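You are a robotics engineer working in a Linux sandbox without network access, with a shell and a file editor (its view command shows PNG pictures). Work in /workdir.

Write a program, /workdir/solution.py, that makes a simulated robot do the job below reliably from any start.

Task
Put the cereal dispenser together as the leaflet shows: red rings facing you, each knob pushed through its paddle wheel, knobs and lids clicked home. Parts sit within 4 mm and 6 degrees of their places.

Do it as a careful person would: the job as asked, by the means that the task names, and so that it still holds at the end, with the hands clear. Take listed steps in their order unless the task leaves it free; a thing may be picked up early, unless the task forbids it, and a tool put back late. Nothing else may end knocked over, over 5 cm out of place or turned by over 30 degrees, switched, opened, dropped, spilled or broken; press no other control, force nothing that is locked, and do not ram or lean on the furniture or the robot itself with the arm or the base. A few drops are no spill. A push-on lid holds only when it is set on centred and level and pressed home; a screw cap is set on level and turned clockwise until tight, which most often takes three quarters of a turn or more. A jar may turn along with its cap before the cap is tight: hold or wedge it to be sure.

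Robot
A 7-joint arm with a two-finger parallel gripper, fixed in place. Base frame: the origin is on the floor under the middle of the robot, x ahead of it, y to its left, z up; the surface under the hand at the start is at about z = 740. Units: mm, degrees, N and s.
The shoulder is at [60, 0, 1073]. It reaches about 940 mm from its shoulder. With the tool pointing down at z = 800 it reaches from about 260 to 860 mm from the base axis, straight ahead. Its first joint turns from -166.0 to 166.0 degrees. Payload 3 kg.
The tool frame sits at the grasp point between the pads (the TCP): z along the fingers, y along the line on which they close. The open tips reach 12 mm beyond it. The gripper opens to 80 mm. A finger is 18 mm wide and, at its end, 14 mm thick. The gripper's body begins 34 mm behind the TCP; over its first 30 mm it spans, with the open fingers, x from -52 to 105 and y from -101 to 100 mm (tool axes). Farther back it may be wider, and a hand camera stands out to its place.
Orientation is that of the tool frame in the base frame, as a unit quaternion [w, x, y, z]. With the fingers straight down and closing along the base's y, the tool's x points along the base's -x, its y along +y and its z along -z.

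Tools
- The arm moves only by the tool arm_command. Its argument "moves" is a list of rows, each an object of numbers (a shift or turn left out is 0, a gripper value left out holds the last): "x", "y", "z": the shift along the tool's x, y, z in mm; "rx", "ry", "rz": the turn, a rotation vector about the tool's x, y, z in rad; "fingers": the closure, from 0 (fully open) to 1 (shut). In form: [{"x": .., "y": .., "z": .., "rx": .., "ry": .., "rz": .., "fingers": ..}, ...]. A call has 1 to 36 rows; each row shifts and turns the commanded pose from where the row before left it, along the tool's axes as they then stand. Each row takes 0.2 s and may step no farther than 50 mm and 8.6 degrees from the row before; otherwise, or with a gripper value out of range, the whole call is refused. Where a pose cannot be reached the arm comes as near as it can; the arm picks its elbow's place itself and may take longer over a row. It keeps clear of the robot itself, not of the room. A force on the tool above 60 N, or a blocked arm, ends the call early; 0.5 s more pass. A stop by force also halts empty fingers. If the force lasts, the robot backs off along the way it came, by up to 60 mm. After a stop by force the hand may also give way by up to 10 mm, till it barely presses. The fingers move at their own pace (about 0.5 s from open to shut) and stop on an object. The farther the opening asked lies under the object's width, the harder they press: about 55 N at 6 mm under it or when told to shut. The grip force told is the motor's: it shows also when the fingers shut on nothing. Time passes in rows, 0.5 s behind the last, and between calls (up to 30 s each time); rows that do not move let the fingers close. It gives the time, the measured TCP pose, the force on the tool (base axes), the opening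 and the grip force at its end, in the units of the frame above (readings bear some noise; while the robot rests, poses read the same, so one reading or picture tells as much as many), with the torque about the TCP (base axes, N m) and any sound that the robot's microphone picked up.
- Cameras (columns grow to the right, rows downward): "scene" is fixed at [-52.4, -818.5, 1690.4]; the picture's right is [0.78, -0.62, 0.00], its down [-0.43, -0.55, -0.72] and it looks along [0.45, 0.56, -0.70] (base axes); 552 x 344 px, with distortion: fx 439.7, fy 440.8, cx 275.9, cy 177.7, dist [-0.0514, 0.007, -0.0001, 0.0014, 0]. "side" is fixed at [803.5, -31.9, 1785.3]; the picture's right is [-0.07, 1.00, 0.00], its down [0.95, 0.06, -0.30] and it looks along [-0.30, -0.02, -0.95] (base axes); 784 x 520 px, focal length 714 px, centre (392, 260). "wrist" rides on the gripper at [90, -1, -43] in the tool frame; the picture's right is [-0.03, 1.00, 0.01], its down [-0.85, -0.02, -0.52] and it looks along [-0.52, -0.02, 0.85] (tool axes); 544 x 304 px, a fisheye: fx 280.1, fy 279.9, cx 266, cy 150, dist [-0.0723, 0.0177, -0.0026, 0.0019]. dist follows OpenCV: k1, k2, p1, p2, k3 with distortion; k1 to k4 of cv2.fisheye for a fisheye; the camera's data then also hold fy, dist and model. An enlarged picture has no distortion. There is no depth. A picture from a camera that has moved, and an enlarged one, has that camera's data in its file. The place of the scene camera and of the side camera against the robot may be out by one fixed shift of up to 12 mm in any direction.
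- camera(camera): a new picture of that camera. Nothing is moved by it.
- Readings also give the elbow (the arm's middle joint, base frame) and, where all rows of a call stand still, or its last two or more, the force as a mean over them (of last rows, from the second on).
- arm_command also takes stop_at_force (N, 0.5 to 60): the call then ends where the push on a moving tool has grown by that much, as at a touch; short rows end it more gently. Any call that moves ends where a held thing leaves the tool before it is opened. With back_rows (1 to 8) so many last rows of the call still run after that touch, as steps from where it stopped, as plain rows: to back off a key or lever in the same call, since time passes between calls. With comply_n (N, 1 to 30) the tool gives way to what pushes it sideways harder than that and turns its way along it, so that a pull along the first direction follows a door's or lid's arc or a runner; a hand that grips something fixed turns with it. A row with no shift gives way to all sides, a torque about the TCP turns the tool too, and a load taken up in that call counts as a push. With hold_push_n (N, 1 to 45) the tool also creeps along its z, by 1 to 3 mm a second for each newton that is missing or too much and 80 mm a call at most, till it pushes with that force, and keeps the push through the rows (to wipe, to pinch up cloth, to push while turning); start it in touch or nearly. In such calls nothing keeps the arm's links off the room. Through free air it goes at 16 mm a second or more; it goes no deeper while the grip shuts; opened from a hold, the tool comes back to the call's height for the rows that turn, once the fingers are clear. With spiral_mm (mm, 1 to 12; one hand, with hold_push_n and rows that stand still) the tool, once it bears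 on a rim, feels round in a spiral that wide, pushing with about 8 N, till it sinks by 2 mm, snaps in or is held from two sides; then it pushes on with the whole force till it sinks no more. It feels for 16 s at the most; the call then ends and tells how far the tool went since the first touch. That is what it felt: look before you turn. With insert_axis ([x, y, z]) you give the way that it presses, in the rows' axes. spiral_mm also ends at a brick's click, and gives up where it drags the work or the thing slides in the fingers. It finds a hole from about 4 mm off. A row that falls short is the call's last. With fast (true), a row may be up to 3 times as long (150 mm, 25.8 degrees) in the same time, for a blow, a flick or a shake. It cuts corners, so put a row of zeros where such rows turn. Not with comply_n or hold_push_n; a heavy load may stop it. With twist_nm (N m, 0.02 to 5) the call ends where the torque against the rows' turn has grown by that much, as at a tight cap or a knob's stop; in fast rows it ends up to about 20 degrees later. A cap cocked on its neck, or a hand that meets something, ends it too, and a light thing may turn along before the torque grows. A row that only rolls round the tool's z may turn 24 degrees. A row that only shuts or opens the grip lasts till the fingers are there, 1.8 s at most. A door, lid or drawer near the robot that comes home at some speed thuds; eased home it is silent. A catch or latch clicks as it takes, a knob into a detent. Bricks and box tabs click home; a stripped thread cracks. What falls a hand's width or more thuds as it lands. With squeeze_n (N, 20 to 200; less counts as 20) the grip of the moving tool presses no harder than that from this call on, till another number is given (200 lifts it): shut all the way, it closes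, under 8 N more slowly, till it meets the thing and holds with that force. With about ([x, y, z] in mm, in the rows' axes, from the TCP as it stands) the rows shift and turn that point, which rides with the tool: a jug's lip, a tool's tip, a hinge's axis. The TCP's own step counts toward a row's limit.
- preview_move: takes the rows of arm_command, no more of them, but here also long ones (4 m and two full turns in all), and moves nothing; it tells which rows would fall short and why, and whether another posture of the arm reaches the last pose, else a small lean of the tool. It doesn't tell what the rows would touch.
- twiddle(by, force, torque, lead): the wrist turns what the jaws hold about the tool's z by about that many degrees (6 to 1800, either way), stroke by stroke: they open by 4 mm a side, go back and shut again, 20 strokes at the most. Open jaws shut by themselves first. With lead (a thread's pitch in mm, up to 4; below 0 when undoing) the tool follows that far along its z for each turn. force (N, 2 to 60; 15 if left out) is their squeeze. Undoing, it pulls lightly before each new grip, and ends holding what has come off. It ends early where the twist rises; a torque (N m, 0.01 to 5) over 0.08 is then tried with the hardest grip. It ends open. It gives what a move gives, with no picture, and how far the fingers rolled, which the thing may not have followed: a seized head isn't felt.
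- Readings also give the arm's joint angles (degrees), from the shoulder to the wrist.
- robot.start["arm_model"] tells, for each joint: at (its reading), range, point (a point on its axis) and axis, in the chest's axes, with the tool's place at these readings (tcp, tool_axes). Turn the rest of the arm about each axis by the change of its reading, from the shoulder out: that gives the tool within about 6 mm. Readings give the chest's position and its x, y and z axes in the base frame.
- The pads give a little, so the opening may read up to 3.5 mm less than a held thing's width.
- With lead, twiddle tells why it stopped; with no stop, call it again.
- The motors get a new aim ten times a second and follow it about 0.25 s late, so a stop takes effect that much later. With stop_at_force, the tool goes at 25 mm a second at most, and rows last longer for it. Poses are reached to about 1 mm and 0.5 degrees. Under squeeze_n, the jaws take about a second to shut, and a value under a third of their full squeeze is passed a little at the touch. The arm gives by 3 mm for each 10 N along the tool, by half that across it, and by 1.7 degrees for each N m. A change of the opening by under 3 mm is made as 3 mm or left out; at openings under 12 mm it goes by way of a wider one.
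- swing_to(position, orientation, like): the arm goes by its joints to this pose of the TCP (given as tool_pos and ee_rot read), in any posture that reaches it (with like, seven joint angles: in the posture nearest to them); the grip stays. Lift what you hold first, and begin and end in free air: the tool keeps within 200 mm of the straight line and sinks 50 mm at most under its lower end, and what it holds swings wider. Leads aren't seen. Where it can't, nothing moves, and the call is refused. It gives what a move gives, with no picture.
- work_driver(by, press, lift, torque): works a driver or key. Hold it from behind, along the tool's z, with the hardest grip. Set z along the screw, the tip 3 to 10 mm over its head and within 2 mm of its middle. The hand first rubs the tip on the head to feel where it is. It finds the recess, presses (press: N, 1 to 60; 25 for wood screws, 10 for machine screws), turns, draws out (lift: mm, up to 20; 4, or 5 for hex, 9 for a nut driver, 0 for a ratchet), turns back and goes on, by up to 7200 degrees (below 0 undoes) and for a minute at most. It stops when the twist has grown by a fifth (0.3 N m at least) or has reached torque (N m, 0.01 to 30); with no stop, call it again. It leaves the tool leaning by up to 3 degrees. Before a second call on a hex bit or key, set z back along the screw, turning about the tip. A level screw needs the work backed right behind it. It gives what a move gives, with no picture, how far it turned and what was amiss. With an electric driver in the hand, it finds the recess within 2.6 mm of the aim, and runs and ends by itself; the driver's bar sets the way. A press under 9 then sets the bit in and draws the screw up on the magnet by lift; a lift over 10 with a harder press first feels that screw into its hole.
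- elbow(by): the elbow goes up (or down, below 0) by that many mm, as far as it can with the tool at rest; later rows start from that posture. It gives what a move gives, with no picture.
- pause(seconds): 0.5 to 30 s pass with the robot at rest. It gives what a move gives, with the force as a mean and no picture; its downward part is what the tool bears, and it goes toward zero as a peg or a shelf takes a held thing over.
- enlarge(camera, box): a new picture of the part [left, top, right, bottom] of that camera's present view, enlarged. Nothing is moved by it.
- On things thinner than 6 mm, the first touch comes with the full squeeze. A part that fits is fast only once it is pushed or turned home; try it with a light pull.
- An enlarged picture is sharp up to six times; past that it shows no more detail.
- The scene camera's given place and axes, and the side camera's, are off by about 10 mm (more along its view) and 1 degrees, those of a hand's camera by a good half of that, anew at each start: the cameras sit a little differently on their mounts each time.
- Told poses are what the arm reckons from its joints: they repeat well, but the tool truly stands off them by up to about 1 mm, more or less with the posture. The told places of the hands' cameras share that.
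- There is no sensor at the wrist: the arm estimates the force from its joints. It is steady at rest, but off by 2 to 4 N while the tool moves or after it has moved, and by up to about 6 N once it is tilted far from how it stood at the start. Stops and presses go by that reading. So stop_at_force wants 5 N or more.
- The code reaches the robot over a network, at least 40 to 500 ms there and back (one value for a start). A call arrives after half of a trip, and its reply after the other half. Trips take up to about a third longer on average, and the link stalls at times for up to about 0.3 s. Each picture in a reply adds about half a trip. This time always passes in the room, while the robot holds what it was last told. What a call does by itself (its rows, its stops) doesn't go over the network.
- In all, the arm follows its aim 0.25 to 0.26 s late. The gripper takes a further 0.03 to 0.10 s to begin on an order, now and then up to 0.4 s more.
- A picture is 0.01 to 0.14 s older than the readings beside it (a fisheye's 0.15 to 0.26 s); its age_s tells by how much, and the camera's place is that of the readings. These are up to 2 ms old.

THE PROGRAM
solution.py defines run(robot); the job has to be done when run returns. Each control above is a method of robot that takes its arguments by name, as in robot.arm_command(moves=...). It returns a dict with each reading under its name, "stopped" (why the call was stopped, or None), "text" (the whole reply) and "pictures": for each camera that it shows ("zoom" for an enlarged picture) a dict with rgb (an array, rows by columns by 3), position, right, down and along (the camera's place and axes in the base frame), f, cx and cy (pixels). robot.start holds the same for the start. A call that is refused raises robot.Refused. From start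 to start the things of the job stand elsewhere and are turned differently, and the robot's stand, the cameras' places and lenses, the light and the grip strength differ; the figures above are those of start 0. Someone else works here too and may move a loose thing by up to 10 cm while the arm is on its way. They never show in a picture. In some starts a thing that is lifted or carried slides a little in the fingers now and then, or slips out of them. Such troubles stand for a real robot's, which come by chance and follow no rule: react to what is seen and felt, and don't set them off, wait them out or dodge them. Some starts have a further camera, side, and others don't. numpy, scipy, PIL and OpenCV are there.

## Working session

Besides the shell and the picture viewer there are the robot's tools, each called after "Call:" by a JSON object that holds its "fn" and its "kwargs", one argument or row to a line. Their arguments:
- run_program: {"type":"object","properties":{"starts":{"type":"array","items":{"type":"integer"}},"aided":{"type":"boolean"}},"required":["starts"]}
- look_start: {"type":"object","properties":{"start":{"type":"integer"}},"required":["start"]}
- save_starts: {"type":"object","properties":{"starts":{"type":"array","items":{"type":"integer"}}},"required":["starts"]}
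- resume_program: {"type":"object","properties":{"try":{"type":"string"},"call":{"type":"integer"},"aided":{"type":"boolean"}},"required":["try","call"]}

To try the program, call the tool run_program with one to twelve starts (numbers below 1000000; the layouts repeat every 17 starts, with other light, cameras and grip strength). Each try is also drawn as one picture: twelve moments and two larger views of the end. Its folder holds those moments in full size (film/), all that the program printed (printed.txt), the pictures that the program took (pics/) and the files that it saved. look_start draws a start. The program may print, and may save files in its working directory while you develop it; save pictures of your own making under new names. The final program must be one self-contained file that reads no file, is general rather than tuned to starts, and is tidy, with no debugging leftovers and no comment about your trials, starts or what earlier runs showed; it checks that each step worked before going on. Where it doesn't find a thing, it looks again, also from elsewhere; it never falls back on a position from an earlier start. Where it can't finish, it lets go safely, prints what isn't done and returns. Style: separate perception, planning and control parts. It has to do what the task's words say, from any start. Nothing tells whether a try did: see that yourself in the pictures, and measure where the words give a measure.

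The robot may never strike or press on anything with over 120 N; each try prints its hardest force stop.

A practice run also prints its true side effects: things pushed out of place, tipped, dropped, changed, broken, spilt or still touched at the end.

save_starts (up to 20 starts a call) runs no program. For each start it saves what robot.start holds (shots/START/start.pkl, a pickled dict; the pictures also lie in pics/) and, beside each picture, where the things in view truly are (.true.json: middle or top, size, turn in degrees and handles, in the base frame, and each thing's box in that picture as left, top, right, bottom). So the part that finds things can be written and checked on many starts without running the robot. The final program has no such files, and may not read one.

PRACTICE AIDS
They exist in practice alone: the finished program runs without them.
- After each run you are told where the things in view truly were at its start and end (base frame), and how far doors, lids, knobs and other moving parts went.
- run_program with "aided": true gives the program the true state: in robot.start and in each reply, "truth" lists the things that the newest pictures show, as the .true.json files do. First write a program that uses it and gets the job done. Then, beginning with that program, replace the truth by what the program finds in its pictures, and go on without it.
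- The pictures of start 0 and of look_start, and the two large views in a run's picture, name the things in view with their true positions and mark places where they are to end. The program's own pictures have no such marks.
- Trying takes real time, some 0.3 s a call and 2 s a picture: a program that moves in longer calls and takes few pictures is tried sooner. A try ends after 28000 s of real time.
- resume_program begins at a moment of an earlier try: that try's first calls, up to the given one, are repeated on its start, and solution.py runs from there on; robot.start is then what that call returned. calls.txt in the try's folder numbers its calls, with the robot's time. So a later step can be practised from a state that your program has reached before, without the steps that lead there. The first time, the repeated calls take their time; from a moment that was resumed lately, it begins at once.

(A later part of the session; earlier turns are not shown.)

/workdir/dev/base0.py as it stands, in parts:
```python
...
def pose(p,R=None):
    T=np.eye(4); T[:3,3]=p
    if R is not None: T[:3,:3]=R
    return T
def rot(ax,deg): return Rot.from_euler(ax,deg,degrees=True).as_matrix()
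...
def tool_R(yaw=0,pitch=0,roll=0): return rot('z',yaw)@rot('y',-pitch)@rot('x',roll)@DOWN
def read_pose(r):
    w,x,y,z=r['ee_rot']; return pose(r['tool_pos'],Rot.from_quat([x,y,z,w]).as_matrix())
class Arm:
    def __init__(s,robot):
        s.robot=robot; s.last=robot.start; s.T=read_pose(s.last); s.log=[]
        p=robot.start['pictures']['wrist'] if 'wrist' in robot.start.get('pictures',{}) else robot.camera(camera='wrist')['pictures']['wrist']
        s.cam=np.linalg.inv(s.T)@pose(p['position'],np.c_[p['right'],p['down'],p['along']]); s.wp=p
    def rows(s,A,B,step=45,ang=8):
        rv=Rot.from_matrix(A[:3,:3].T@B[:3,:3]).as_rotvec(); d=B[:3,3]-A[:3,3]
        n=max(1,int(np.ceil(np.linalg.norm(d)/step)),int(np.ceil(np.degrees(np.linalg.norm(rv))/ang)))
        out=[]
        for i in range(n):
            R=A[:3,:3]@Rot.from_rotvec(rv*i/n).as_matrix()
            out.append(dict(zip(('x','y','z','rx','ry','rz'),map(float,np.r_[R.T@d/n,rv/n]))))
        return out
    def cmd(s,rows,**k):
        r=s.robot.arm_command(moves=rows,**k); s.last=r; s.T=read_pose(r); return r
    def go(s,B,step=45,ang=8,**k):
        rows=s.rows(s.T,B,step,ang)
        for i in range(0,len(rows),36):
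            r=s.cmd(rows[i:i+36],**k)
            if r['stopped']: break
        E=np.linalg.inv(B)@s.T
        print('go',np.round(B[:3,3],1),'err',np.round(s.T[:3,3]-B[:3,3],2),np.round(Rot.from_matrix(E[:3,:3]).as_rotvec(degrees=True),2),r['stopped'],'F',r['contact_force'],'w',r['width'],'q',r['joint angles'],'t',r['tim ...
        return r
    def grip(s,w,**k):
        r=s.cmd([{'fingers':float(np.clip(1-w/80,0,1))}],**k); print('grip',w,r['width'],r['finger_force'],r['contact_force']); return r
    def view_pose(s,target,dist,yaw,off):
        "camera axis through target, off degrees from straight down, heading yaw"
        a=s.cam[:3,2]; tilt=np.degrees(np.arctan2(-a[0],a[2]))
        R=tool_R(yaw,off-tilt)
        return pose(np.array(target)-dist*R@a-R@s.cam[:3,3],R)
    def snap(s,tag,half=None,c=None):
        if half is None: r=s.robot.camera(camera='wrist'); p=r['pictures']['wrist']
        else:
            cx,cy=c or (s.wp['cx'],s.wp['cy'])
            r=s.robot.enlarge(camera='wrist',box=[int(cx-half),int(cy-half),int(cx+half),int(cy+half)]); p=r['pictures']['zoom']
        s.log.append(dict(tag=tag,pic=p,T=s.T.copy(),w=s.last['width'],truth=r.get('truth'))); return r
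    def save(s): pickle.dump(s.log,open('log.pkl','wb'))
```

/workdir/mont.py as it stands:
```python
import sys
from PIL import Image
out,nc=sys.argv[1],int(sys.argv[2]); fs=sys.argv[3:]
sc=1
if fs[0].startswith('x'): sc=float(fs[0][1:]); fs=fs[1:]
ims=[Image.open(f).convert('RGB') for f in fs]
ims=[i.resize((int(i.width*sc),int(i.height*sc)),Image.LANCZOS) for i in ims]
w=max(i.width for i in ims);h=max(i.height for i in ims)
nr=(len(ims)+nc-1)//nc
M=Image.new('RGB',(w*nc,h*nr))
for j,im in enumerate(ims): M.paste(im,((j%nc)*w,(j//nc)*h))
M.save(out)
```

View /workdir/v/m.png

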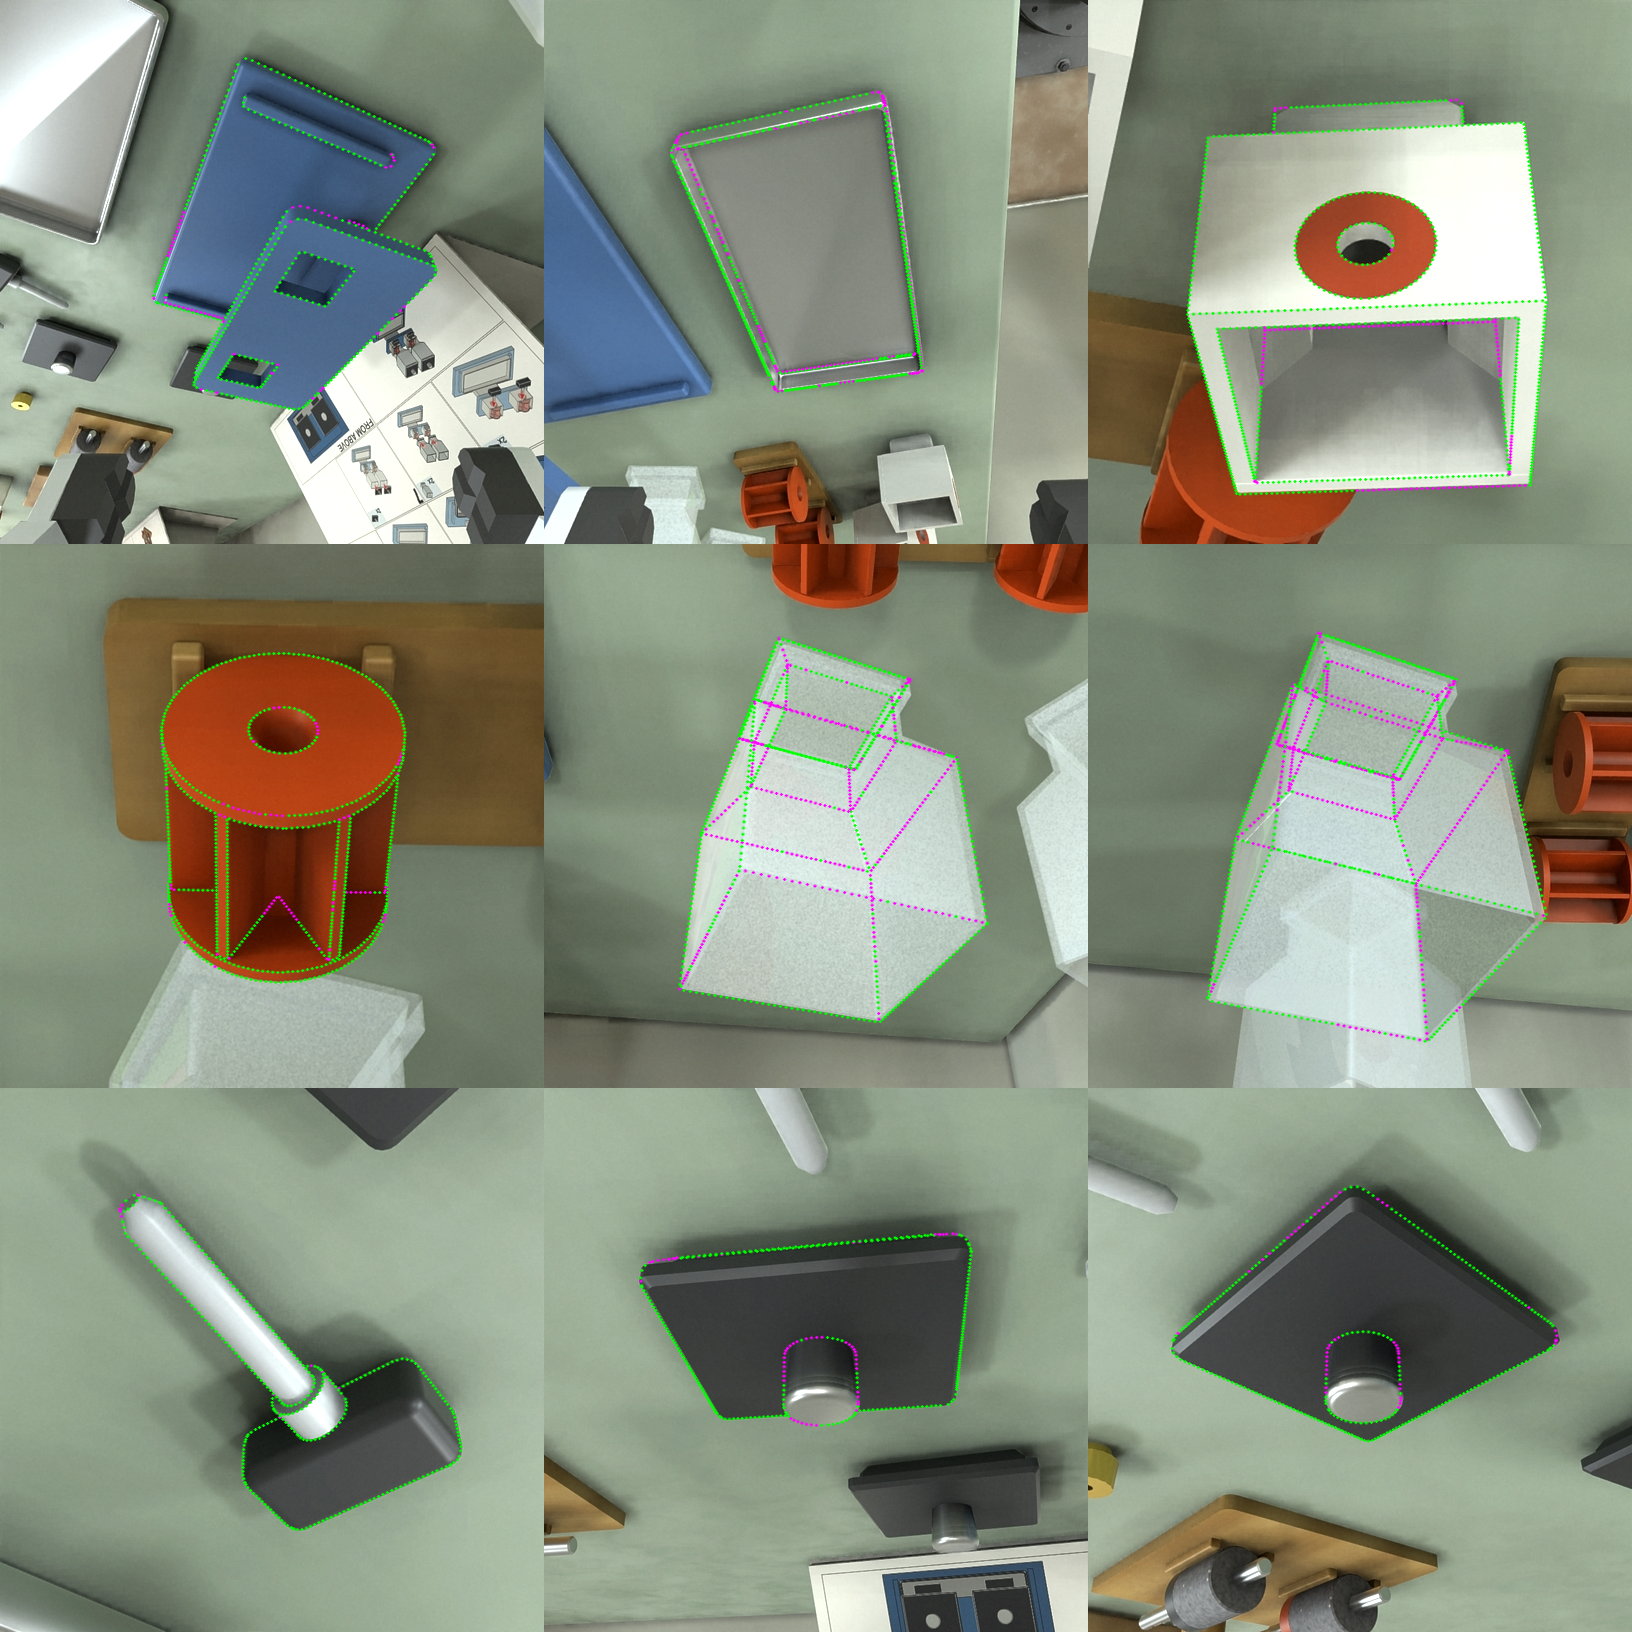

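```bash
cd /workdir
cat dev/base0.py > solution.py; cat >> solution.py <<'E'
def U(p,yaw): return pose(p,rot('z',yaw))
def run(robot):
    a=Arm(robot)
    C=a.T.copy()
    for st in [(10,0,0),(0,10,0),(0,0,10),(.5,0,0),(.5,0,0),(.5,0,0),(-.5,0,0),(-.5,0,0),(0,.3,0),(0,.3,0),(0,-.3,0),(0,0,.3),(0,0,0),(2,0,0),(2,0,0),(30,0,0),(-30,0,0),(30,0,0),(-30,0,0)]:
        P=a.T.copy(); C=C@pose(st); r=a.cmd([dict(zip('xyz',st)),{}]); print(st,'vs cmd',(np.linalg.inv(C)@a.T)[:3,3].round(1),'step',(np.linalg.inv(P)@a.T)[:3,3].round(1),r['ee_rot'],r['contact_force'])
    for w in (80,45,10):
        a.grip(w); a.cmd([{}]); a.snap('fingers',110,(266,194))
    a.grip(80)
    # leaflet
    a.go(a.view_pose([599,-103,798],380,0,45)); a.go(a.view_pose([735,-265,790],330,-12,45)); a.cmd([{}]); a.snap('leaf',60)
    Z=740.8; S=U([598.85,-102.06,Z],-6.02)
    def up(T,h): return pose([0,0,h])@T
    def weigh(): r=robot.pause(seconds=1); print('pause',r['contact_force'],r['torque'],r['width'])
    def truth(n):
        r=robot.camera(camera='scene'); print([(t['name'],t['centre'],t['yaw'],t['tilt'],t['foot_top_z']) for t in r['truth'] if t['name'] in n+('dispenser stand',)])
    def scene(p,half=40):
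        c=robot.start['pictures']['scene']; d=np.array(p)-c['position']; u=c['f']*d@c['right']/(d@c['along'])+c['cx']; v=c['f']*d@c['down']/(d@c['along'])+c['cy']
        r=robot.enlarge(camera='scene',box=[int(u-half*1.6),int(v-half),int(u+half*1.6),int(v+half)]); a.log.append(dict(tag='scene',pic=r['pictures']['zoom']))
    # tray
    O=U([417.3,-47,Z],-9.3); G=pose([-28,-99,17],tool_R(0))
    a.go(up(O@G,150)); a.grip(30); a.go(up(O@G,30)); weigh(); a.go(O@G,stop_at_force=10); a.grip(0); a.go(up(O@G,45)); weigh(); a.snap('tray',150); scene(a.T[:3,3],60); truth(('crumb tray',))
    D=S@pose([-60,0,16]); a.go(up(D@G,25)); r=a.go(up(D@G,-4),stop_at_force=6); print(r['text']); truth(('crumb tray',)); a.grip(25); a.go(up(D@pose([-10,0,0])@G,40)); a.grip(80)
    P=S@pose([-135,0,34],tool_R(0,20)); a.go(up(P,30)); a.go(P); r=a.go(S@pose([-70,0,34],tool_R(0,20)),stop_at_force=6); print(r['text']); scene(a.T[:3,3],60); a.go(P); a.go(up(P,150)); truth(('crumb tray',))
    # chute
    O=U([460.9,257,Z],16.16); G=pose([0,0,50],tool_R(0))
    a.go(up(O@G,150)); a.go(up(O@G,35)); weigh(); a.go(O@G,stop_at_force=10); a.grip(0); a.go(up(O@G,160)); weigh(); a.snap('chute',100,(266,204)); scene(a.T[:3,3],30)
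    CH=S@pose([2.57,56.2,115-19.5]); a.go(up(CH@G,60)); a.go(up(CH@G,25)); a.cmd([{}]); a.snap('chute',150); r=a.go(up(CH@G,-3),stop_at_force=8); print(r['text']); a.grip(80); a.go(up(CH@G,100)); truth(('chute',))
    # wheel
    O=U([543.96,165.5,770.8],-3.2); G=pose([0,0,22],tool_R(90))
    a.go(up(O@G,170)); a.save(); return
E
```

```text
(no output)
```

Call:
{"fn": "run_program", "kwargs": {
  "starts": [0],
  "aided": true
}}

```text
start 0: the program ran to its end; ended at 80 s after 75 calls; force stops 0; side effects: none; picture: runs/006_start0/film.png
truly, at the start (base frame, mm): dispenser stand middle [599.0, -103.0, 798.0], turned -96.0 degrees; crumb tray middle [417.0, -48.0, 749.0], turned 81.0 degrees; chute middle [417.0, 179.0, 770.0], turned -95.0 degrees; paddle wheel middle [549.0, 245.0, 770.0], turned 87.0 degrees; clear hopper middle [658.0, 156.0, 808.0], turned -23.0 degrees; chute middle [461.0, 256.0, 770.0], turned -74.0 degrees; paddle wheel middle [544.0, 165.0, 770.0], turned 87.0 degrees; clear hopper middle [669.0, 302.0, 808.0], turned 43.0 degrees; wing knob middle [389.0, -242.0, 748.0], turned -118.0 degrees; square lid middle [595.0, -339.0, 757.0], turned -96.0 degrees; wing knob middle [317.0, -316.0, 748.0], turned -92.0 degrees; square lid middle [425.0, -343.0, 757.0], turned -105.0 degrees; wheel rest middle [547.0, 205.0, 746.0], turned -93.0 degrees
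truly, at the end (base frame, mm): dispenser stand middle [600.0, -103.0, 798.0], turned -96.0 degrees; crumb tray middle [590.0, -103.0, 765.0], turned 84.0 degrees; chute middle [417.0, 179.0, 770.0], turned -95.0 degrees; paddle wheel middle [549.0, 245.0, 770.0], turned 87.0 degrees; clear hopper middle [658.0, 156.0, 808.0], turned -23.0 degrees; chute middle [608.0, -48.0, 865.0], turned -96.0 degrees; paddle wheel middle [544.0, 165.0, 770.0], turned 87.0 degrees; clear hopper middle [669.0, 302.0, 808.0], turned 43.0 degrees; wing knob middle [389.0, -242.0, 748.0], turned -118.0 degrees; square lid middle [595.0, -339.0, 757.0], turned -96.0 degrees; wing knob middle [317.0, -316.0, 748.0], turned -92.0 degrees; square lid middle [425.0, -343.0, 757.0], turned -105.0 degrees; wheel rest middle [547.0, 205.0, 746.0], turned -93.0 degrees
 765.0], 84.0, 0, [756.0, 774.0])]
go [460.9 257.  940.8] err [-0.5  0.   0.6] [ 0.07  0.36 -0.05] None F [-0.1, -1.5, -1.2] w 79.9 q [-56.6, -26.7, 89.4, 138.5, 36.9, 48.6, -10.0] t 58.0
go [460.9 257.  825.8] err [0.4 0.4 0.4] [-0.21 -0.15 -0.05] None F [-0.8, -0.1, 0.6] w 79.9 q [-83.2, -32.6, 121.5, 137.9, 52.4, 35.5, -19.9] t 59.1
pause [-1.1, -0.1, 0.6] [-0.18, 0.09, -0.03] 79.9
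go [460.9 257.  790.8] err [ 0.  -0.4 -0.6] [-0.1  -0.13 -0.05] None F [0.1, -0.7, 1.4] w 79.9 q [-88.7, -37.0, 128.5, 136.1, 59.2, 33.3, -24.4] t 62.7
grip 0 56.3 54.9 [-0.4, -0.9, 0.6]
go [460.9 257.  950.8] err [-0.3  1.  -0.6] [ 0.11  0.02 -0.05] None F [-1.2, 0.9, -1.4] w 56.3 q [-54.2, -25.5, 86.9, 138.5, 34.7, 48.7, -8.4] t 66.0
pause [-1.1, 0.8, -1.6] [-0.17, 0.07, -0.04] 56.3
go [607.3 -46.4 946.3] err [0.8  0.14 1.  ] [ 0.11 -0.01  0.05] None F [-1.7, -0.2, -1.6] w 56.3 q [-116.7, -28.0, 109.0, 124.1, 34.3, 51.6, -22.3] t 70.8
go [607.3 -46.4 911.3] err [-0.4  -0.46 -0.8 ] [0.   0.   0.05] None F [-1.1, 0.5, -0.3] w 56.3 q [-121.1, -31.1, 114.6, 125.0, 39.0, 48.2, -25.2] t 71.5
go [607.3 -46.4 883.3] err [ 1.2  -0.46 18.9 ] [-0.02 -0.46  0.17] stopped in row 1: the force on the tool changed by as much as was asked; the commanded pose now lies on the row's line, as far along as the tool got F [3.4, 0.6, -0.4] w 56.3 q [-122.2, -32.0, 116.0, 124.9, 40.5, 47.2, -26.1] t 74.6
time: 74.6
tool_pos: [608.5, -46.9, 902.2]
ee_rot: [0.004, 0.054, 0.999, 0.0]
contact_force: [3.4, 0.6, -0.4]
torque: [-0.08, 0.04, -0.31]
width: 56.3
finger_force: 55.6
joint angles: [-122.2, -32.0, 116.0, 124.9, 40.5, 47.2, -26.1]
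elbow: [228.0, 128.0, 1322.1]
joints allow a turn about the tool's z of: [160.0, -200.0]
chest position: [0.2, -0.0, 1073.0]
chest axes: [[1.0, 0.0, -0.0001], [0.0, 1.0, 0.0], [0.0001, 0.0, 1.0]]
stopped in row 1: the force on the tool changed by as much as was asked; the commanded pose now lies on the row's line, as far along as the tool got
grip 80 79.9 0.1 [0.6, 0.8, -0.3]
go [607.3 -46.4 986.3] err [-0.5  -0.26 -0.6 ] [-0.23  0.01 -0.29] None F [-0.2, 0.8, -0.9] w 79.9 q [-111.0, -25.2, 102.0, 122.9, 30.6, 55.5, -20.6] t 76.5
[('dispenser stand', [600.0, -103.0, 798.0], -96.0, 0, [740.0, 855.0]), ('chute', [417.0, 179.0, 770.0], -95.0, 90, [740.0, 800.0]), ('chute', [608.0, -48.0, 865.0], -96.0, 90, [835.0, 896.0])]
go [544.  165.5 962.8] err [ 0.54 -1.1  -0.3 ] [0.   0.16 0.2 ] None F [-0.4, -1.2, 0.3] w 79.9 q [-90.2, -7.5, 108.7, 132.9, 10.0, 45.1, -75.0] t 79.6
```

```bash
cd /workdir; grep -v -e '^chest' -e '^joint' -e '^elbow' -e '^ee_rot' -e '^time' -e '^finger_f' -e '^width' -e '^tool_pos' -e '^contact_f' runs/006_start0/printed.txt | head -52 | cut -c1-200; cat > dev/dump.py <<'E'
import pickle,numpy as np,cv2,sys,glob,os
for f in glob.glob('/tmp/l??.png'): os.remove(f)
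L=pickle.load(open(sys.argv[1]+'/log.pkl','rb'))
for i,l in enumerate(L):
    im=l['pic']['rgb'][...,::-1].copy()
    cv2.putText(im,str(i),(5,20),0,.7,(0,255,255),2)
    cv2.imwrite(f'/tmp/l{i:02d}.png',im)
E
python3 dev/dump.py runs/006_start0; python3 mont.py v/m.png 4 x0.75 /tmp/l??.png
```

```text
(10, 0, 0) vs cmd [ 0.  -0.5  0.6] step [10.  -0.5  0.6] [0.001, -0.001, 1.0, 0.0] [0.1, 0.6, 0.5]
(0, 10, 0) vs cmd [-0.  -0.1  0.5] step [-0.  10.4 -0.1] [0.0, -0.001, 1.0, -0.001] [0.0, -1.3, -0.2]
(0, 0, 10) vs cmd [-0.1 -0.5 -0.4] step [-0.1 -0.4  9.1] [0.001, -0.001, 1.0, 0.0] [-0.3, -0.1, 0.3]
(0.5, 0, 0) vs cmd [-0.5 -0.5 -0.3] step [0.1 0.  0.1] [0.001, -0.001, 1.0, 0.0] [-0.3, -0.1, 0.3]
(0.5, 0, 0) vs cmd [-0.3  0.3 -0.3] step [ 0.7  0.8 -0. ] [0.001, -0.001, 1.0, 0.0] [-0.2, 0.0, 0.2]
(0.5, 0, 0) vs cmd [-0.1 -0.4 -0.3] step [ 0.7 -0.7 -0. ] [0.001, -0.001, 1.0, 0.0] [0.1, 0.5, 0.0]
(-0.5, 0, 0) vs cmd [ 0.4 -0.3 -0.3] step [-0.   0.1  0. ] [0.001, -0.001, 1.0, 0.0] [0.2, 0.5, 0.0]
(-0.5, 0, 0) vs cmd [ 0.4  0.5 -0.1] step [-0.5  0.8  0.2] [0.001, -0.001, 1.0, 0.0] [-0.2, 0.3, -0.4]
(0, 0.3, 0) vs cmd [ 0.4  0.1 -0.1] step [ 0.  -0.1 -0. ] [0.001, -0.001, 1.0, 0.0] [-0.2, 0.3, -0.4]
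(0, 0.3, 0) vs cmd [ 0.4 -0.2 -0.1] step [0. 0. 0.] [0.001, -0.001, 1.0, 0.0] [-0.3, 0.3, -0.4]
(0, -0.3, 0) vs cmd [ 0.4  0.1 -0.1] step [0. 0. 0.] [0.001, -0.001, 1.0, 0.0] [-0.3, 0.3, -0.4]
(0, 0, 0.3) vs cmd [0.3 0.  0.6] step [-0.1 -0.1  1. ] [0.001, -0.001, 1.0, 0.0] [0.0, -0.2, -0.5]
(0, 0, 0) vs cmd [0.3 0.  0.5] step [-0.  -0.  -0.1] [0.001, -0.001, 1.0, 0.0] [-0.1, -0.2, -0.5]
(2, 0, 0) vs cmd [-0.3  0.   0.5] step [ 1.4  0.  -0. ] [0.001, -0.001, 1.0, 0.0] [0.3, 0.4, -0.2]
(2, 0, 0) vs cmd [-0.2 -0.3  0.5] step [ 2.1 -0.3 -0. ] [0.001, -0.001, 1.0, 0.0] [0.8, 0.8, -0.6]
(30, 0, 0) vs cmd [ 0.2 -0.   0.2] step [30.4  0.3 -0.3] [0.001, -0.001, 1.0, 0.0] [0.8, -0.5, -0.6]
(-30, 0, 0) vs cmd [ 0.3 -0.2  0.4] step [-29.9  -0.2   0.2] [0.0, -0.001, 1.0, 0.0] [-1.6, 0.7, -1.2]
(30, 0, 0) vs cmd [-0.3 -0.2  0.2] step [29.4 -0.  -0.1] [0.001, -0.001, 1.0, 0.0] [0.6, 0.2, 0.8]
(-30, 0, 0) vs cmd [ 0.1 -0.2  0.3] step [-29.6   0.    0.1] [0.0, -0.001, 1.0, 0.0] [-1.6, 0.2, 0.5]
grip 80 79.9 0.0 [-1.6, 0.2, 0.4]
grip 45 44.9 0.1 [-1.6, 0.2, 0.5]
grip 10 9.9 0.1 [-1.6, 0.3, 0.5]
grip 80 79.9 0.0 [-1.6, 0.3, 0.5]
go [ 428.1  -93.5 1046.3] err [-0.01 -0.39 -0.11] [-0.23 -0.05  0.03] None F [-1.4, 1.0, -0.3] w 79.9 q [0.0, -36.6, -16.3, 159.9, -9.0, 42.6, -8.4] t 26.8
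go [ 604.2 -228.5 1003. ] err [ 0.52 -0.76  1.24] [ 0.07 -0.01  0.01] None F [-2.1, 1.3, 0.8] w 79.9 q [1.9, 6.8, -25.3, 125.4, 9.3, 35.4, -17.9] t 28.6
go [ 373.7 -140.2  907.8] err [-0.37  0.17  1.1 ] [-0.12 -0.1   0.1 ] None F [0.1, 0.7, -0.4] w 79.9 q [-4.1, -18.9, -23.2, 165.7, -13.6, 32.5, -5.2] t 31.4
grip 30 29.8 0.1 [-0.2, 0.6, -0.3]
go [ 373.7 -140.2  787.8] err [ 0.33 -0.23 -0.3 ] [0.13 0.22 0.1 ] None F [-0.4, -0.1, 1.5] w 29.8 q [-2.7, 11.2, -14.9, 163.3, 24.2, 6.6, -32.0] t 33.6
pause [-1.0, 0.2, 1.4] [-0.07, 0.0, -0.04] 29.8
go [ 373.7 -140.2  757.8] err [-0.57 -0.13  0.1 ] [0.35 0.09 0.1 ] None F [-0.6, 1.1, 1.0] w 29.8 q [-13.4, 18.2, -2.7, 161.0, 31.4, 1.1, -38.0] t 36.9
grip 0 2.7 54.6 [-1.3, 0.6, 0.8]
go [ 373.7 -140.2  802.8] err [ 0.23  0.37 -1.  ] [ 0.36  0.2  -0.12] None F [-0.6, -1.3, -3.4] w 2.7 q [2.8, 7.5, -22.2, 164.6, 16.3, 8.9, -26.1] t 38.9
pause [-0.5, -1.4, -3.3] [-0.05, 0.01, -0.05] 2.7
[('dispenser stand', [599.0, -103.0, 798.0], -96.0, 0, [740.0, 855.0]), ('crumb tray', [418.0, -48.0, 791.0], 81.0, 1, [781.0, 802.0])]
go [ 501.  -191.3  798.8] err [ 0.75 -0.12  1.3 ] [-0.22  0.13 -0.06] None F [-0.7, -0.2, -2.1] w 2.7 q [-2.8, 21.5, -17.8, 139.5, 18.5, 21.1, -30.8] t 42.2
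go [ 501.  -191.3  769.8] err [-0.25 -0.32  4.4 ] [-0.36 -0.21  0.05] stopped in row 1: the force on the tool changed by as much as was asked; the commanded pose now lies on the row's line, as far alo
torque: [-0.06, -0.01, -0.14]
stopped in row 1: the force on the tool changed by as much as was asked; the commanded pose now lies on the row's line, as far along as the tool got
[('dispenser stand', [599.0, -103.0, 798.0], -96.0, 0, [740.0, 855.0]), ('crumb tray', [539.0, -97.0, 765.0], 84.0, 0, [756.0, 774.0])]
grip 25 24.6 0.1 [-1.0, 0.3, 0.3]
go [ 491.  -190.2  813.8] err [-0.21  0.54 -0.3 ] [ 0.23 -0.01 -0.06] None F [0.4, 1.1, 0.1] w 24.6 q [-1.4, 18.2, -19.7, 142.2, 16.4, 21.4, -29.5] t 46.1
grip 80 79.9 0.1 [0.1, 0.8, 0.0]
go [464.6 -87.9 804.8] err [-0.29  0.1   0.7 ] [ 0.11 -0.3   0.13] None F [-1.8, -0.2, 0.2] w 79.9 q [-48.3, 22.6, 43.1, 158.9, 40.7, -21.6, -45.3] t 49.0
go [464.6 -87.9 774.8] err [-0.19  0.2  -1.1 ] [-0.23  0.18  0.07] None F [-2.6, 1.6, -0.4] w 79.9 q [-46.8, 30.8, 39.8, 156.6, 37.8, -26.7, -46.1] t 49.8
go [529.2 -94.7 774.8] err [-7.24  1.42 -0.5 ] [ 0.31  0.02 -0.14] stopped in row 2: the force on the tool changed by as much as was asked; the commanded pose now lies on the row's line, as far along 
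torque: [-0.08, -0.02, -0.25]
stopped in row 2: the force on the tool changed by as much as was asked; the commanded pose now lies on the row's line, as far along as the tool got
go [464.6 -87.9 774.8] err [ 0.41 -0.4   1.2 ] [ 0.11 -0.3   0.13] None F [-1.2, 0.7, -0.7] w 79.9 q [-47.3, 30.6, 40.4, 156.8, 38.0, -27.3, -46.2] t 54.2
go [464.6 -87.9 924.8] err [-0.79 -0.4  -0.2 ] [-0.12  0.06  0.05] None F [-1.5, -0.3, -1.9] w 79.9 q [-56.7, -15.9, 54.3, 161.0, 55.1, 14.0, -47.3] t 55.6
[('dispenser stand', [600.0, -103.0, 798.0], -96.0, 0, [740.0, 855.0]), ('crumb tray', [590.0, -103.0, 765.0], 84.0, 0, [756.0, 774.0])]
go [460.9 257.  940.8] err [-0.5  0.   0.6] [ 0.07  0.36 -0.05] None F [-0.1, -1.5, -1.2] w 79.9 q [-56.6, -26.7, 89.4, 138.5, 36.9, 48.6, -10.0] t 58.0
go [460.9 257.  825.8] err [0.4 0.4 0.4] [-0.21 -0.15 -0.05] None F [-0.8, -0.1, 0.6] w 79.9 q [-83.2, -32.6, 121.5, 137.9, 52.4, 35.5, -19.9] t 59.1
```

View /workdir/v/m.png

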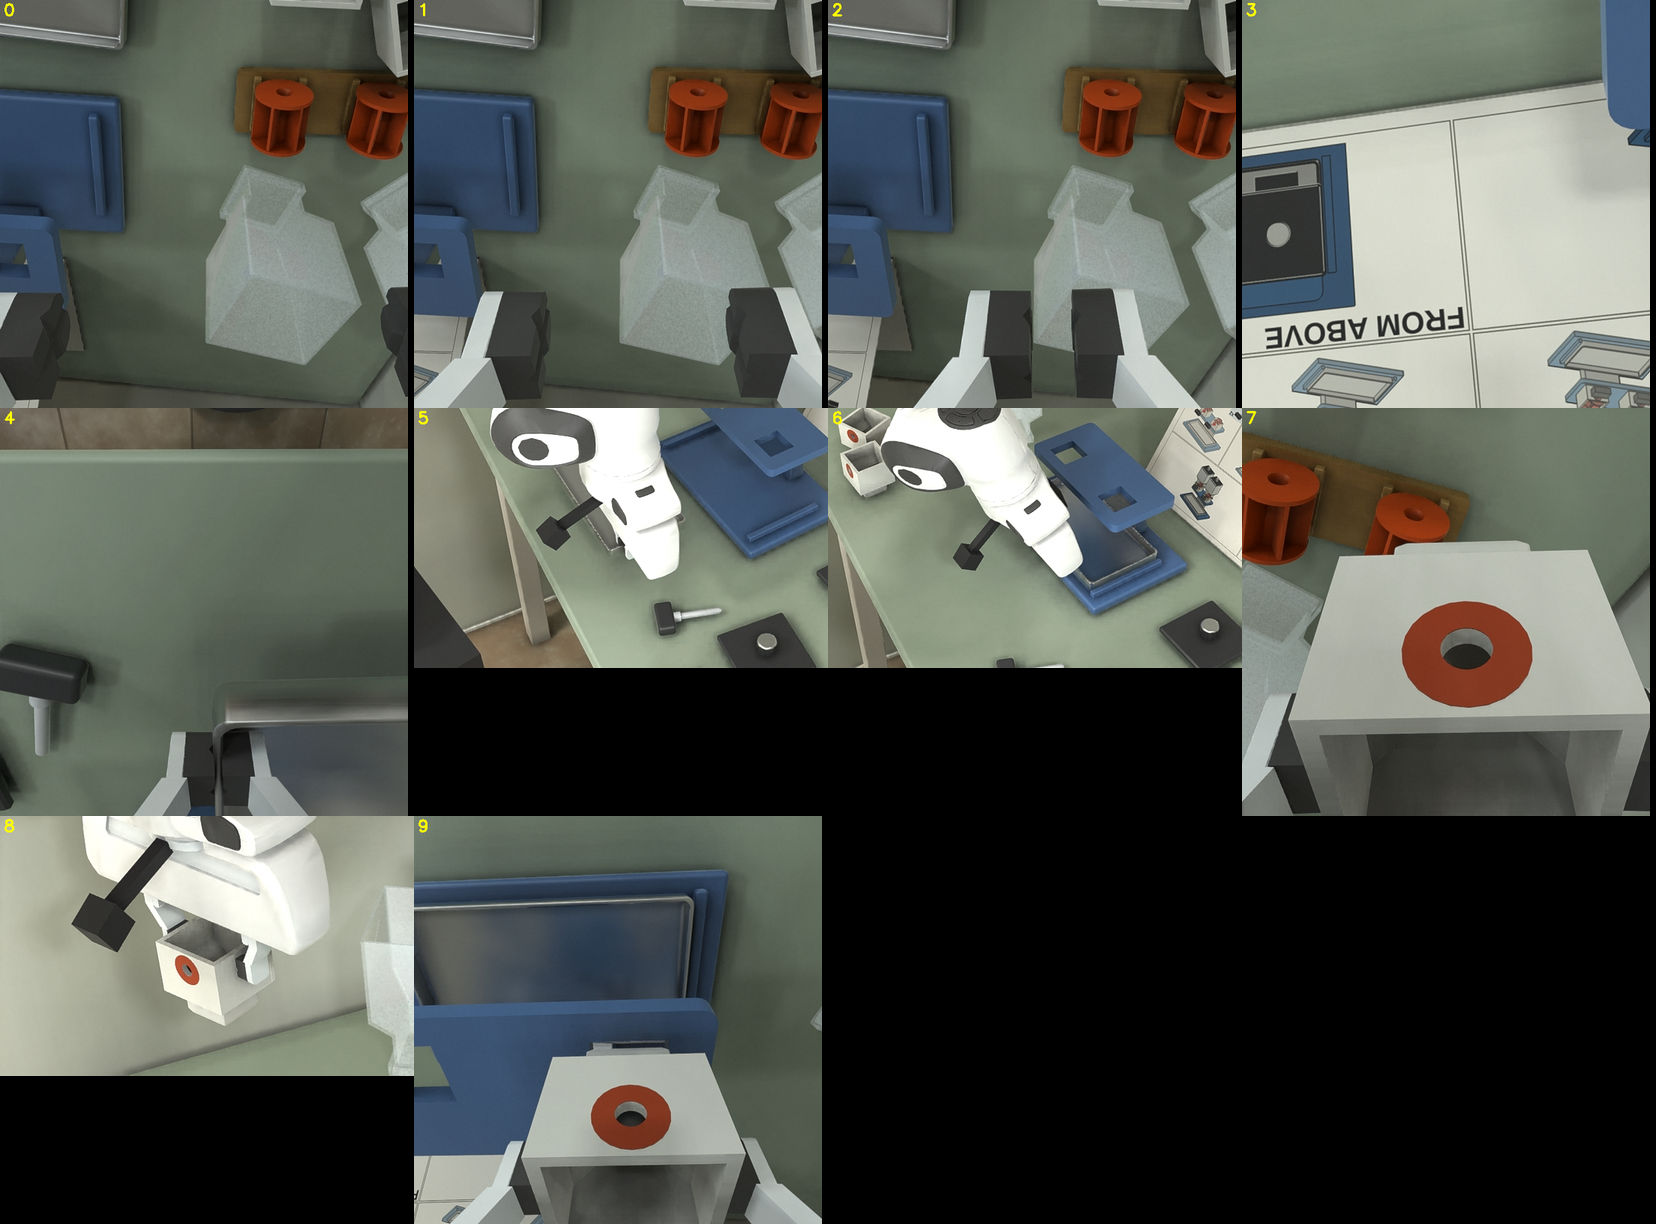

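```bash
cd /workdir; python3 - <<'E'
s=open('dev/base0.py').read()
s=s.replace("rows=s.rows(s.T,B,step,ang)","rows=s.rows(s.C,B,step,ang)")
s=s.replace("s.log=[]","s.log=[]; s.C=s.T.copy()")
s=s.replace("        E=np.linalg.inv(B)@s.T\n","        E=np.linalg.inv(B)@s.T\n        s.C=s.T.copy() if r['stopped'] or 'comply_n' in k else B.copy()\n")
s=s.replace(",r['stopped'],'F',r['contact_force'],'w',r['width'],'q',r['joint angles'],'t',r['time'])",",'F',r['contact_force'],'w',r['width'],'t',r['time'],extra(r))")
s+='''
def extra(r): return [l[:170] for l in r['text'].split('\\n') if l.split(':')[0] not in ('time','tool_pos','ee_rot','contact_force','torque','width','finger_force','joint angles','elbow','chest position','chest axes') and not l.startswith('joints allow')]
def U(p,yaw): return pose(p,rot('z',yaw))
def up(T,h): return pose([0,0,h])@T
class A2(Arm):
    def swing(s,T,like=None):
        x,y,z,w=Rot.from_matrix(T[:3,:3]).as_quat(); az=np.degrees(np.arctan2(T[1,3],T[0,3]-60)); yaw=np.degrees(np.arctan2(-T[0,1],T[1,1]))
        q7=(az-yaw+209)%360-209
        r=s.robot.swing_to(position=T[:3,3].tolist(),orientation=[w,x,y,z],like=like or [az,10,0,120,0,50,q7]); s.last=r; s.T=read_pose(r); s.C=T.copy()
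        print('swing',np.round(s.T[:3,3]-T[:3,3],1),r['joint angles'],r['contact_force'],r['time'],extra(r))
    def weigh(s): r=s.robot.pause(seconds=.5); print('pause',r['contact_force'],r['torque'],r['width'])
    def truth(s,*n):
        r=s.robot.camera(camera='scene'); print([(t['name'],t['centre'],t['yaw'],t['tilt'],t['foot_top_z']) for t in r['truth'] if t['name'] in n+('dispenser stand',)])
    def scene(s,p,half=40,cam='scene'):
        c=s.robot.camera(camera=cam)['pictures'][cam]; d=np.array(p)-c['position']; u=c['f']*d@c['right']/(d@c['along'])+c['cx']; v=c['f']*d@c['down']/(d@c['along'])+c['cy']
        r=s.robot.enlarge(camera=cam,box=[int(u-half*1.6),max(0,int(v-half)),int(u+half*1.6),int(v+half)]); s.log.append(dict(tag='scene',pic=r['pictures']['zoom'],T=s.T.copy()))
    def push(s,n=3,**k):
        P=s.T.copy(); r=s.cmd([{}]*n,**k); s.C=s.T.copy(); print('push',k,(s.T-P)[:3,3].round(1),r['contact_force'],r['torque'],r['time'],extra(r))
'''
open('dev/base0.py','w').write(s)
E
cat dev/base0.py > solution.py; cat >> solution.py <<'E'
def run(robot):
    a=A2(robot)
    Z=740.8; S=U([598.85,-102.06,Z],-6.02)
    O=U([460.9,257,Z],16.16); G=pose([0,0,50],tool_R(0))
    a.swing(up(O@G,150)); a.go(O@G); a.grip(0); a.go(up(O@G,180))
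    CH=S@pose([2.57,56.2,115-19.5]); a.swing(up(CH@G,80)); a.go(up(CH@G,23)); a.go(up(CH@G,-3),stop_at_force=12,comply_n=3); a.grip(80); a.go(up(CH@G,100)); a.truth('chute')
    print('WHEEL')
    O=U([543.96,165.5,770.8],-3.2); G=pose([0,0,22],tool_R(90))
    H=U([657.4,156.2,Z],-22.7); GH=pose([0,-42,136-10],tool_R(0))
    a.swing(up(H@GH,100)); a.grip(30); a.go(H@GH); a.weigh(); a.grip(0); a.go(up(H@GH,150)); a.weigh(); a.snap('hopper',150); a.scene(a.T[:3,3]-[0,-40,60],35); a.truth('clear hopper')
    H=U([590,-420,Z],0)
    H=U([417,-47,Z+2],0); a.swing(up(H@GH,150)); a.scene(a.T[:3,3]-[0,-40,60],35); a.go(up(H@GH,10)); a.go(up(H@GH,-5),stop_at_force=6); a.grip(30); a.go(up(H@GH,100))
    a.grip(62); a.swing(up(O@G,170)); a.go(up(O@G,25)); a.go(O@G,stop_at_force=10); a.grip(0); a.go(up(O@G,200)); a.cmd([{}]); a.snap('wheel',150)
    W=CH@pose([0,0,46.6]); a.swing(up(W@G,90)); a.go(up(W@G,40)); a.cmd([{}]); a.snap('wheel',150); a.go(up(W@G,4),stop_at_force=10,comply_n=3); a.grip(70); a.go(up(W@G,100)); a.truth('paddle wheel')
    a.swing(a.view_pose((CH@[-28,0,46.6,1])[:3],200,-6,55)); a.cmd([{}]); a.snap('chute',60)
    print('KNOB')
    K=U([363.7,-228.2,748.5],-27.5); G=pose([0,0,6],tool_R(0))
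    a.swing(up(K@G,260)); a.go(K@G); a.grip(0); a.go(up(K@G,260)); a.cmd([{}]); a.snap('knob',150); a.scene(a.T[:3,3],30)
    r=robot.enlarge(camera='wrist',box=[176,240,356,304]); a.log.append(dict(tag='knob',pic=r['pictures']['zoom'],T=a.T.copy()))
    D=W@pose([-28-19.2,0,0]); a.swing(up(D@pose([-60,0,0])@G,120)); a.go(D@pose([-60,0,0])@G); a.cmd([{}]); a.snap('knob',150); a.scene(W[:3,3],30)
    a.go(D@pose([-15,0,0])@G,stop_at_force=12); a.truth('wing knob','chute')
    for d in (-10,-6,-4,-2,0,2): a.go(D@pose([d,0,0])@G,stop_at_force=25)
    a.truth('wing knob','chute'); a.scene(W[:3,3],30); a.save()
E
```

```text
(no output)
```

Call:
{"fn": "run_program", "kwargs": {
  "starts": [0],
  "aided": true
}}

```text
start 0: the program ran to its end; ended at 73 s after 73 calls; force stops 0; side effects: cd knob0 is still touched; picture: runs/007_start0/film.png
truly, at the start (base frame, mm): dispenser stand middle [599.0, -103.0, 798.0], turned -96.0 degrees; crumb tray middle [417.0, -48.0, 749.0], turned 81.0 degrees; chute middle [417.0, 179.0, 770.0], turned -95.0 degrees; paddle wheel middle [549.0, 245.0, 770.0], turned 87.0 degrees; clear hopper middle [658.0, 156.0, 808.0], turned -23.0 degrees; chute middle [461.0, 256.0, 770.0], turned -74.0 degrees; paddle wheel middle [544.0, 165.0, 770.0], turned 87.0 degrees; clear hopper middle [669.0, 302.0, 808.0], turned 43.0 degrees; wing knob middle [389.0, -242.0, 748.0], turned -118.0 degrees; square lid middle [595.0, -339.0, 757.0], turned -96.0 degrees; wing knob middle [317.0, -316.0, 748.0], turned -92.0 degrees; square lid middle [425.0, -343.0, 757.0], turned -105.0 degrees; wheel rest middle [547.0, 205.0, 746.0], turned -93.0 degrees
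truly, at the end (base frame, mm): dispenser stand middle [624.0, -102.0, 810.0], turned -101.0 degrees; crumb tray middle [417.0, -48.0, 749.0], turned 81.0 degrees; chute middle [417.0, 179.0, 770.0], turned -95.0 degrees; paddle wheel middle [549.0, 245.0, 770.0], turned 87.0 degrees; clear hopper middle [418.0, -48.0, 812.0], turned 0.0 degrees; chute middle [653.0, -51.0, 878.0], turned -101.0 degrees; paddle wheel middle [659.0, -52.0, 894.0], turned 78.0 degrees; clear hopper middle [669.0, 302.0, 808.0], turned 43.0 degrees; wing knob middle [590.0, -44.0, 889.0], turned -95.0 degrees; square lid middle [595.0, -339.0, 757.0], turned -96.0 degrees; wing knob middle [317.0, -316.0, 748.0], turned -92.0 degrees; square lid middle [425.0, -343.0, 757.0], turned -105.0 degrees; wheel rest middle [546.0, 205.0, 746.0], turned -93.0 degrees; leaflet middle [817.0, -271.0, 868.0], turned -94.0 degrees
69.7 0.0 [-0.9, 1.1, 0.6]
go [ 607.3  -46.4 1004.9] err [-0.7  -0.86  0.5 ] [ 0.08 -0.09 -0.18] F [-0.4, -0.6, -0.5] w 69.7 t 49.1 []
[('dispenser stand', [599.0, -103.0, 798.0], -96.0, 0, [740.0, 855.0]), ('paddle wheel', [549.0, 245.0, 770.0], 87.0, 90, [748.0, 793.0]), ('paddle wheel', [607.0, -47.0, 882.0], 84.0, 90, [860.0, 905.0])]
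swing [-0.2 -0.3  0.2] [-28.1, -17.7, 28.0, 157.2, 21.1, 16.0, -12.7] [-2.3, 1.8, 0.1] 51.8 []
KNOB
swing [-0.3 -0.4 -0.3] [-35.9, -25.4, -1.1, 153.7, -0.6, 51.7, -9.2] [0.3, 0.7, -0.2] 54.3 []
go [ 363.7 -228.2  754.5] err [-0.2  0.   0.1] [ 0.11 -0.03 -0.32] F [-0.3, -0.2, 0.6] w 69.7 t 56.0 []
grip 0 41.3 55.1 [-0.3, 0.1, 0.7]
go [ 363.7 -228.2 1014.5] err [-0.8  0.3  0. ] [ 0.22 -0.05 -0.07] F [-1.1, 0.1, -0.8] w 41.2 t 59.3 []
swing [ 0.1  0.9 -0.2] [-5.5, -13.3, 1.0, 143.3, 0.2, 50.1, 1.6] [-1.3, -0.9, -0.6] 62.4 []
go [500.7 -35.2 888.9] err [-0.59  0.1   0.5 ] [ 0.11 -0.01  0.29] F [-0.2, 0.3, 0.3] w 41.2 t 63.6 []
go [545.4 -39.9 888.9] err [-34.74   3.62   0.5 ] [0.12 0.11 0.29] F [-3.7, 0.9, 0.4] w 41.3 t 66.2 ["stopped in row 1: the force on the tool changed by as much as was asked; the commanded pose now lies on the row's line, as far along as the tool got"]
[('dispenser stand', [599.0, -103.0, 798.0], -96.0, 0, [740.0, 855.0]), ('chute', [417.0, 179.0, 770.0], -95.0, 90, [740.0, 800.0]), ('chute', [608.0, -47.0, 865.0], -96.0, 90, [835.0, 896.0]), ('wing knob', [540.0, -40.0, 880.0], -96.0, 88, [870.0, 889.0]), ('wing knob', [317.0, -316.0, 748.0], -92.0, 90, [740.0, 756.0])]
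go [550.4 -40.4 888.9] err [-1.52  1.24  1.3 ] [ 0.07 -0.81 -0.4 ] F [-10.8, 2.6, 5.3] w 41.2 t 68.5 []
go [554.4 -40.9 888.9] err [-0.89  1.16  2.  ] [ 0.07 -0.81 -0.4 ] F [-10.1, 2.9, 4.9] w 41.2 t 69.2 []
go [556.4 -41.1 888.9] err [-0.88  1.27  1.3 ] [ 0.07 -0.81 -0.4 ] F [-10.3, 1.8, 5.7] w 41.3 t 70.0 []
go [558.4 -41.3 888.9] err [-1.57  0.88  0.2 ] [-0.02 -0.46 -0.75] F [-8.7, 3.1, 2.6] w 41.2 t 70.9 []
go [560.4 -41.5 888.9] err [-1.46  0.89  0.1 ] [-0.15 -0.68 -0.75] F [-10.3, 2.9, 3.7] w 41.3 t 71.7 []
go [562.3 -41.7 888.9] err [-0.85  0.9   0.2 ] [-0.14 -0.57 -0.75] F [-9.5, 2.0, 2.8] w 41.3 t 72.5 []
[('dispenser stand', [624.0, -102.0, 810.0], -101.0, 11, [738.0, 882.0]), ('chute', [417.0, 179.0, 770.0], -95.0, 90, [740.0, 800.0]), ('chute', [653.0, -51.0, 878.0], -101.0, 73, [841.0, 915.0]), ('wing knob', [590.0, -44.0, 889.0], -95.0, 106, [870.0, 908.0]), ('wing knob', [317.0, -316.0, 748.0], -92.0, 90, [740.0, 756.0])]
```

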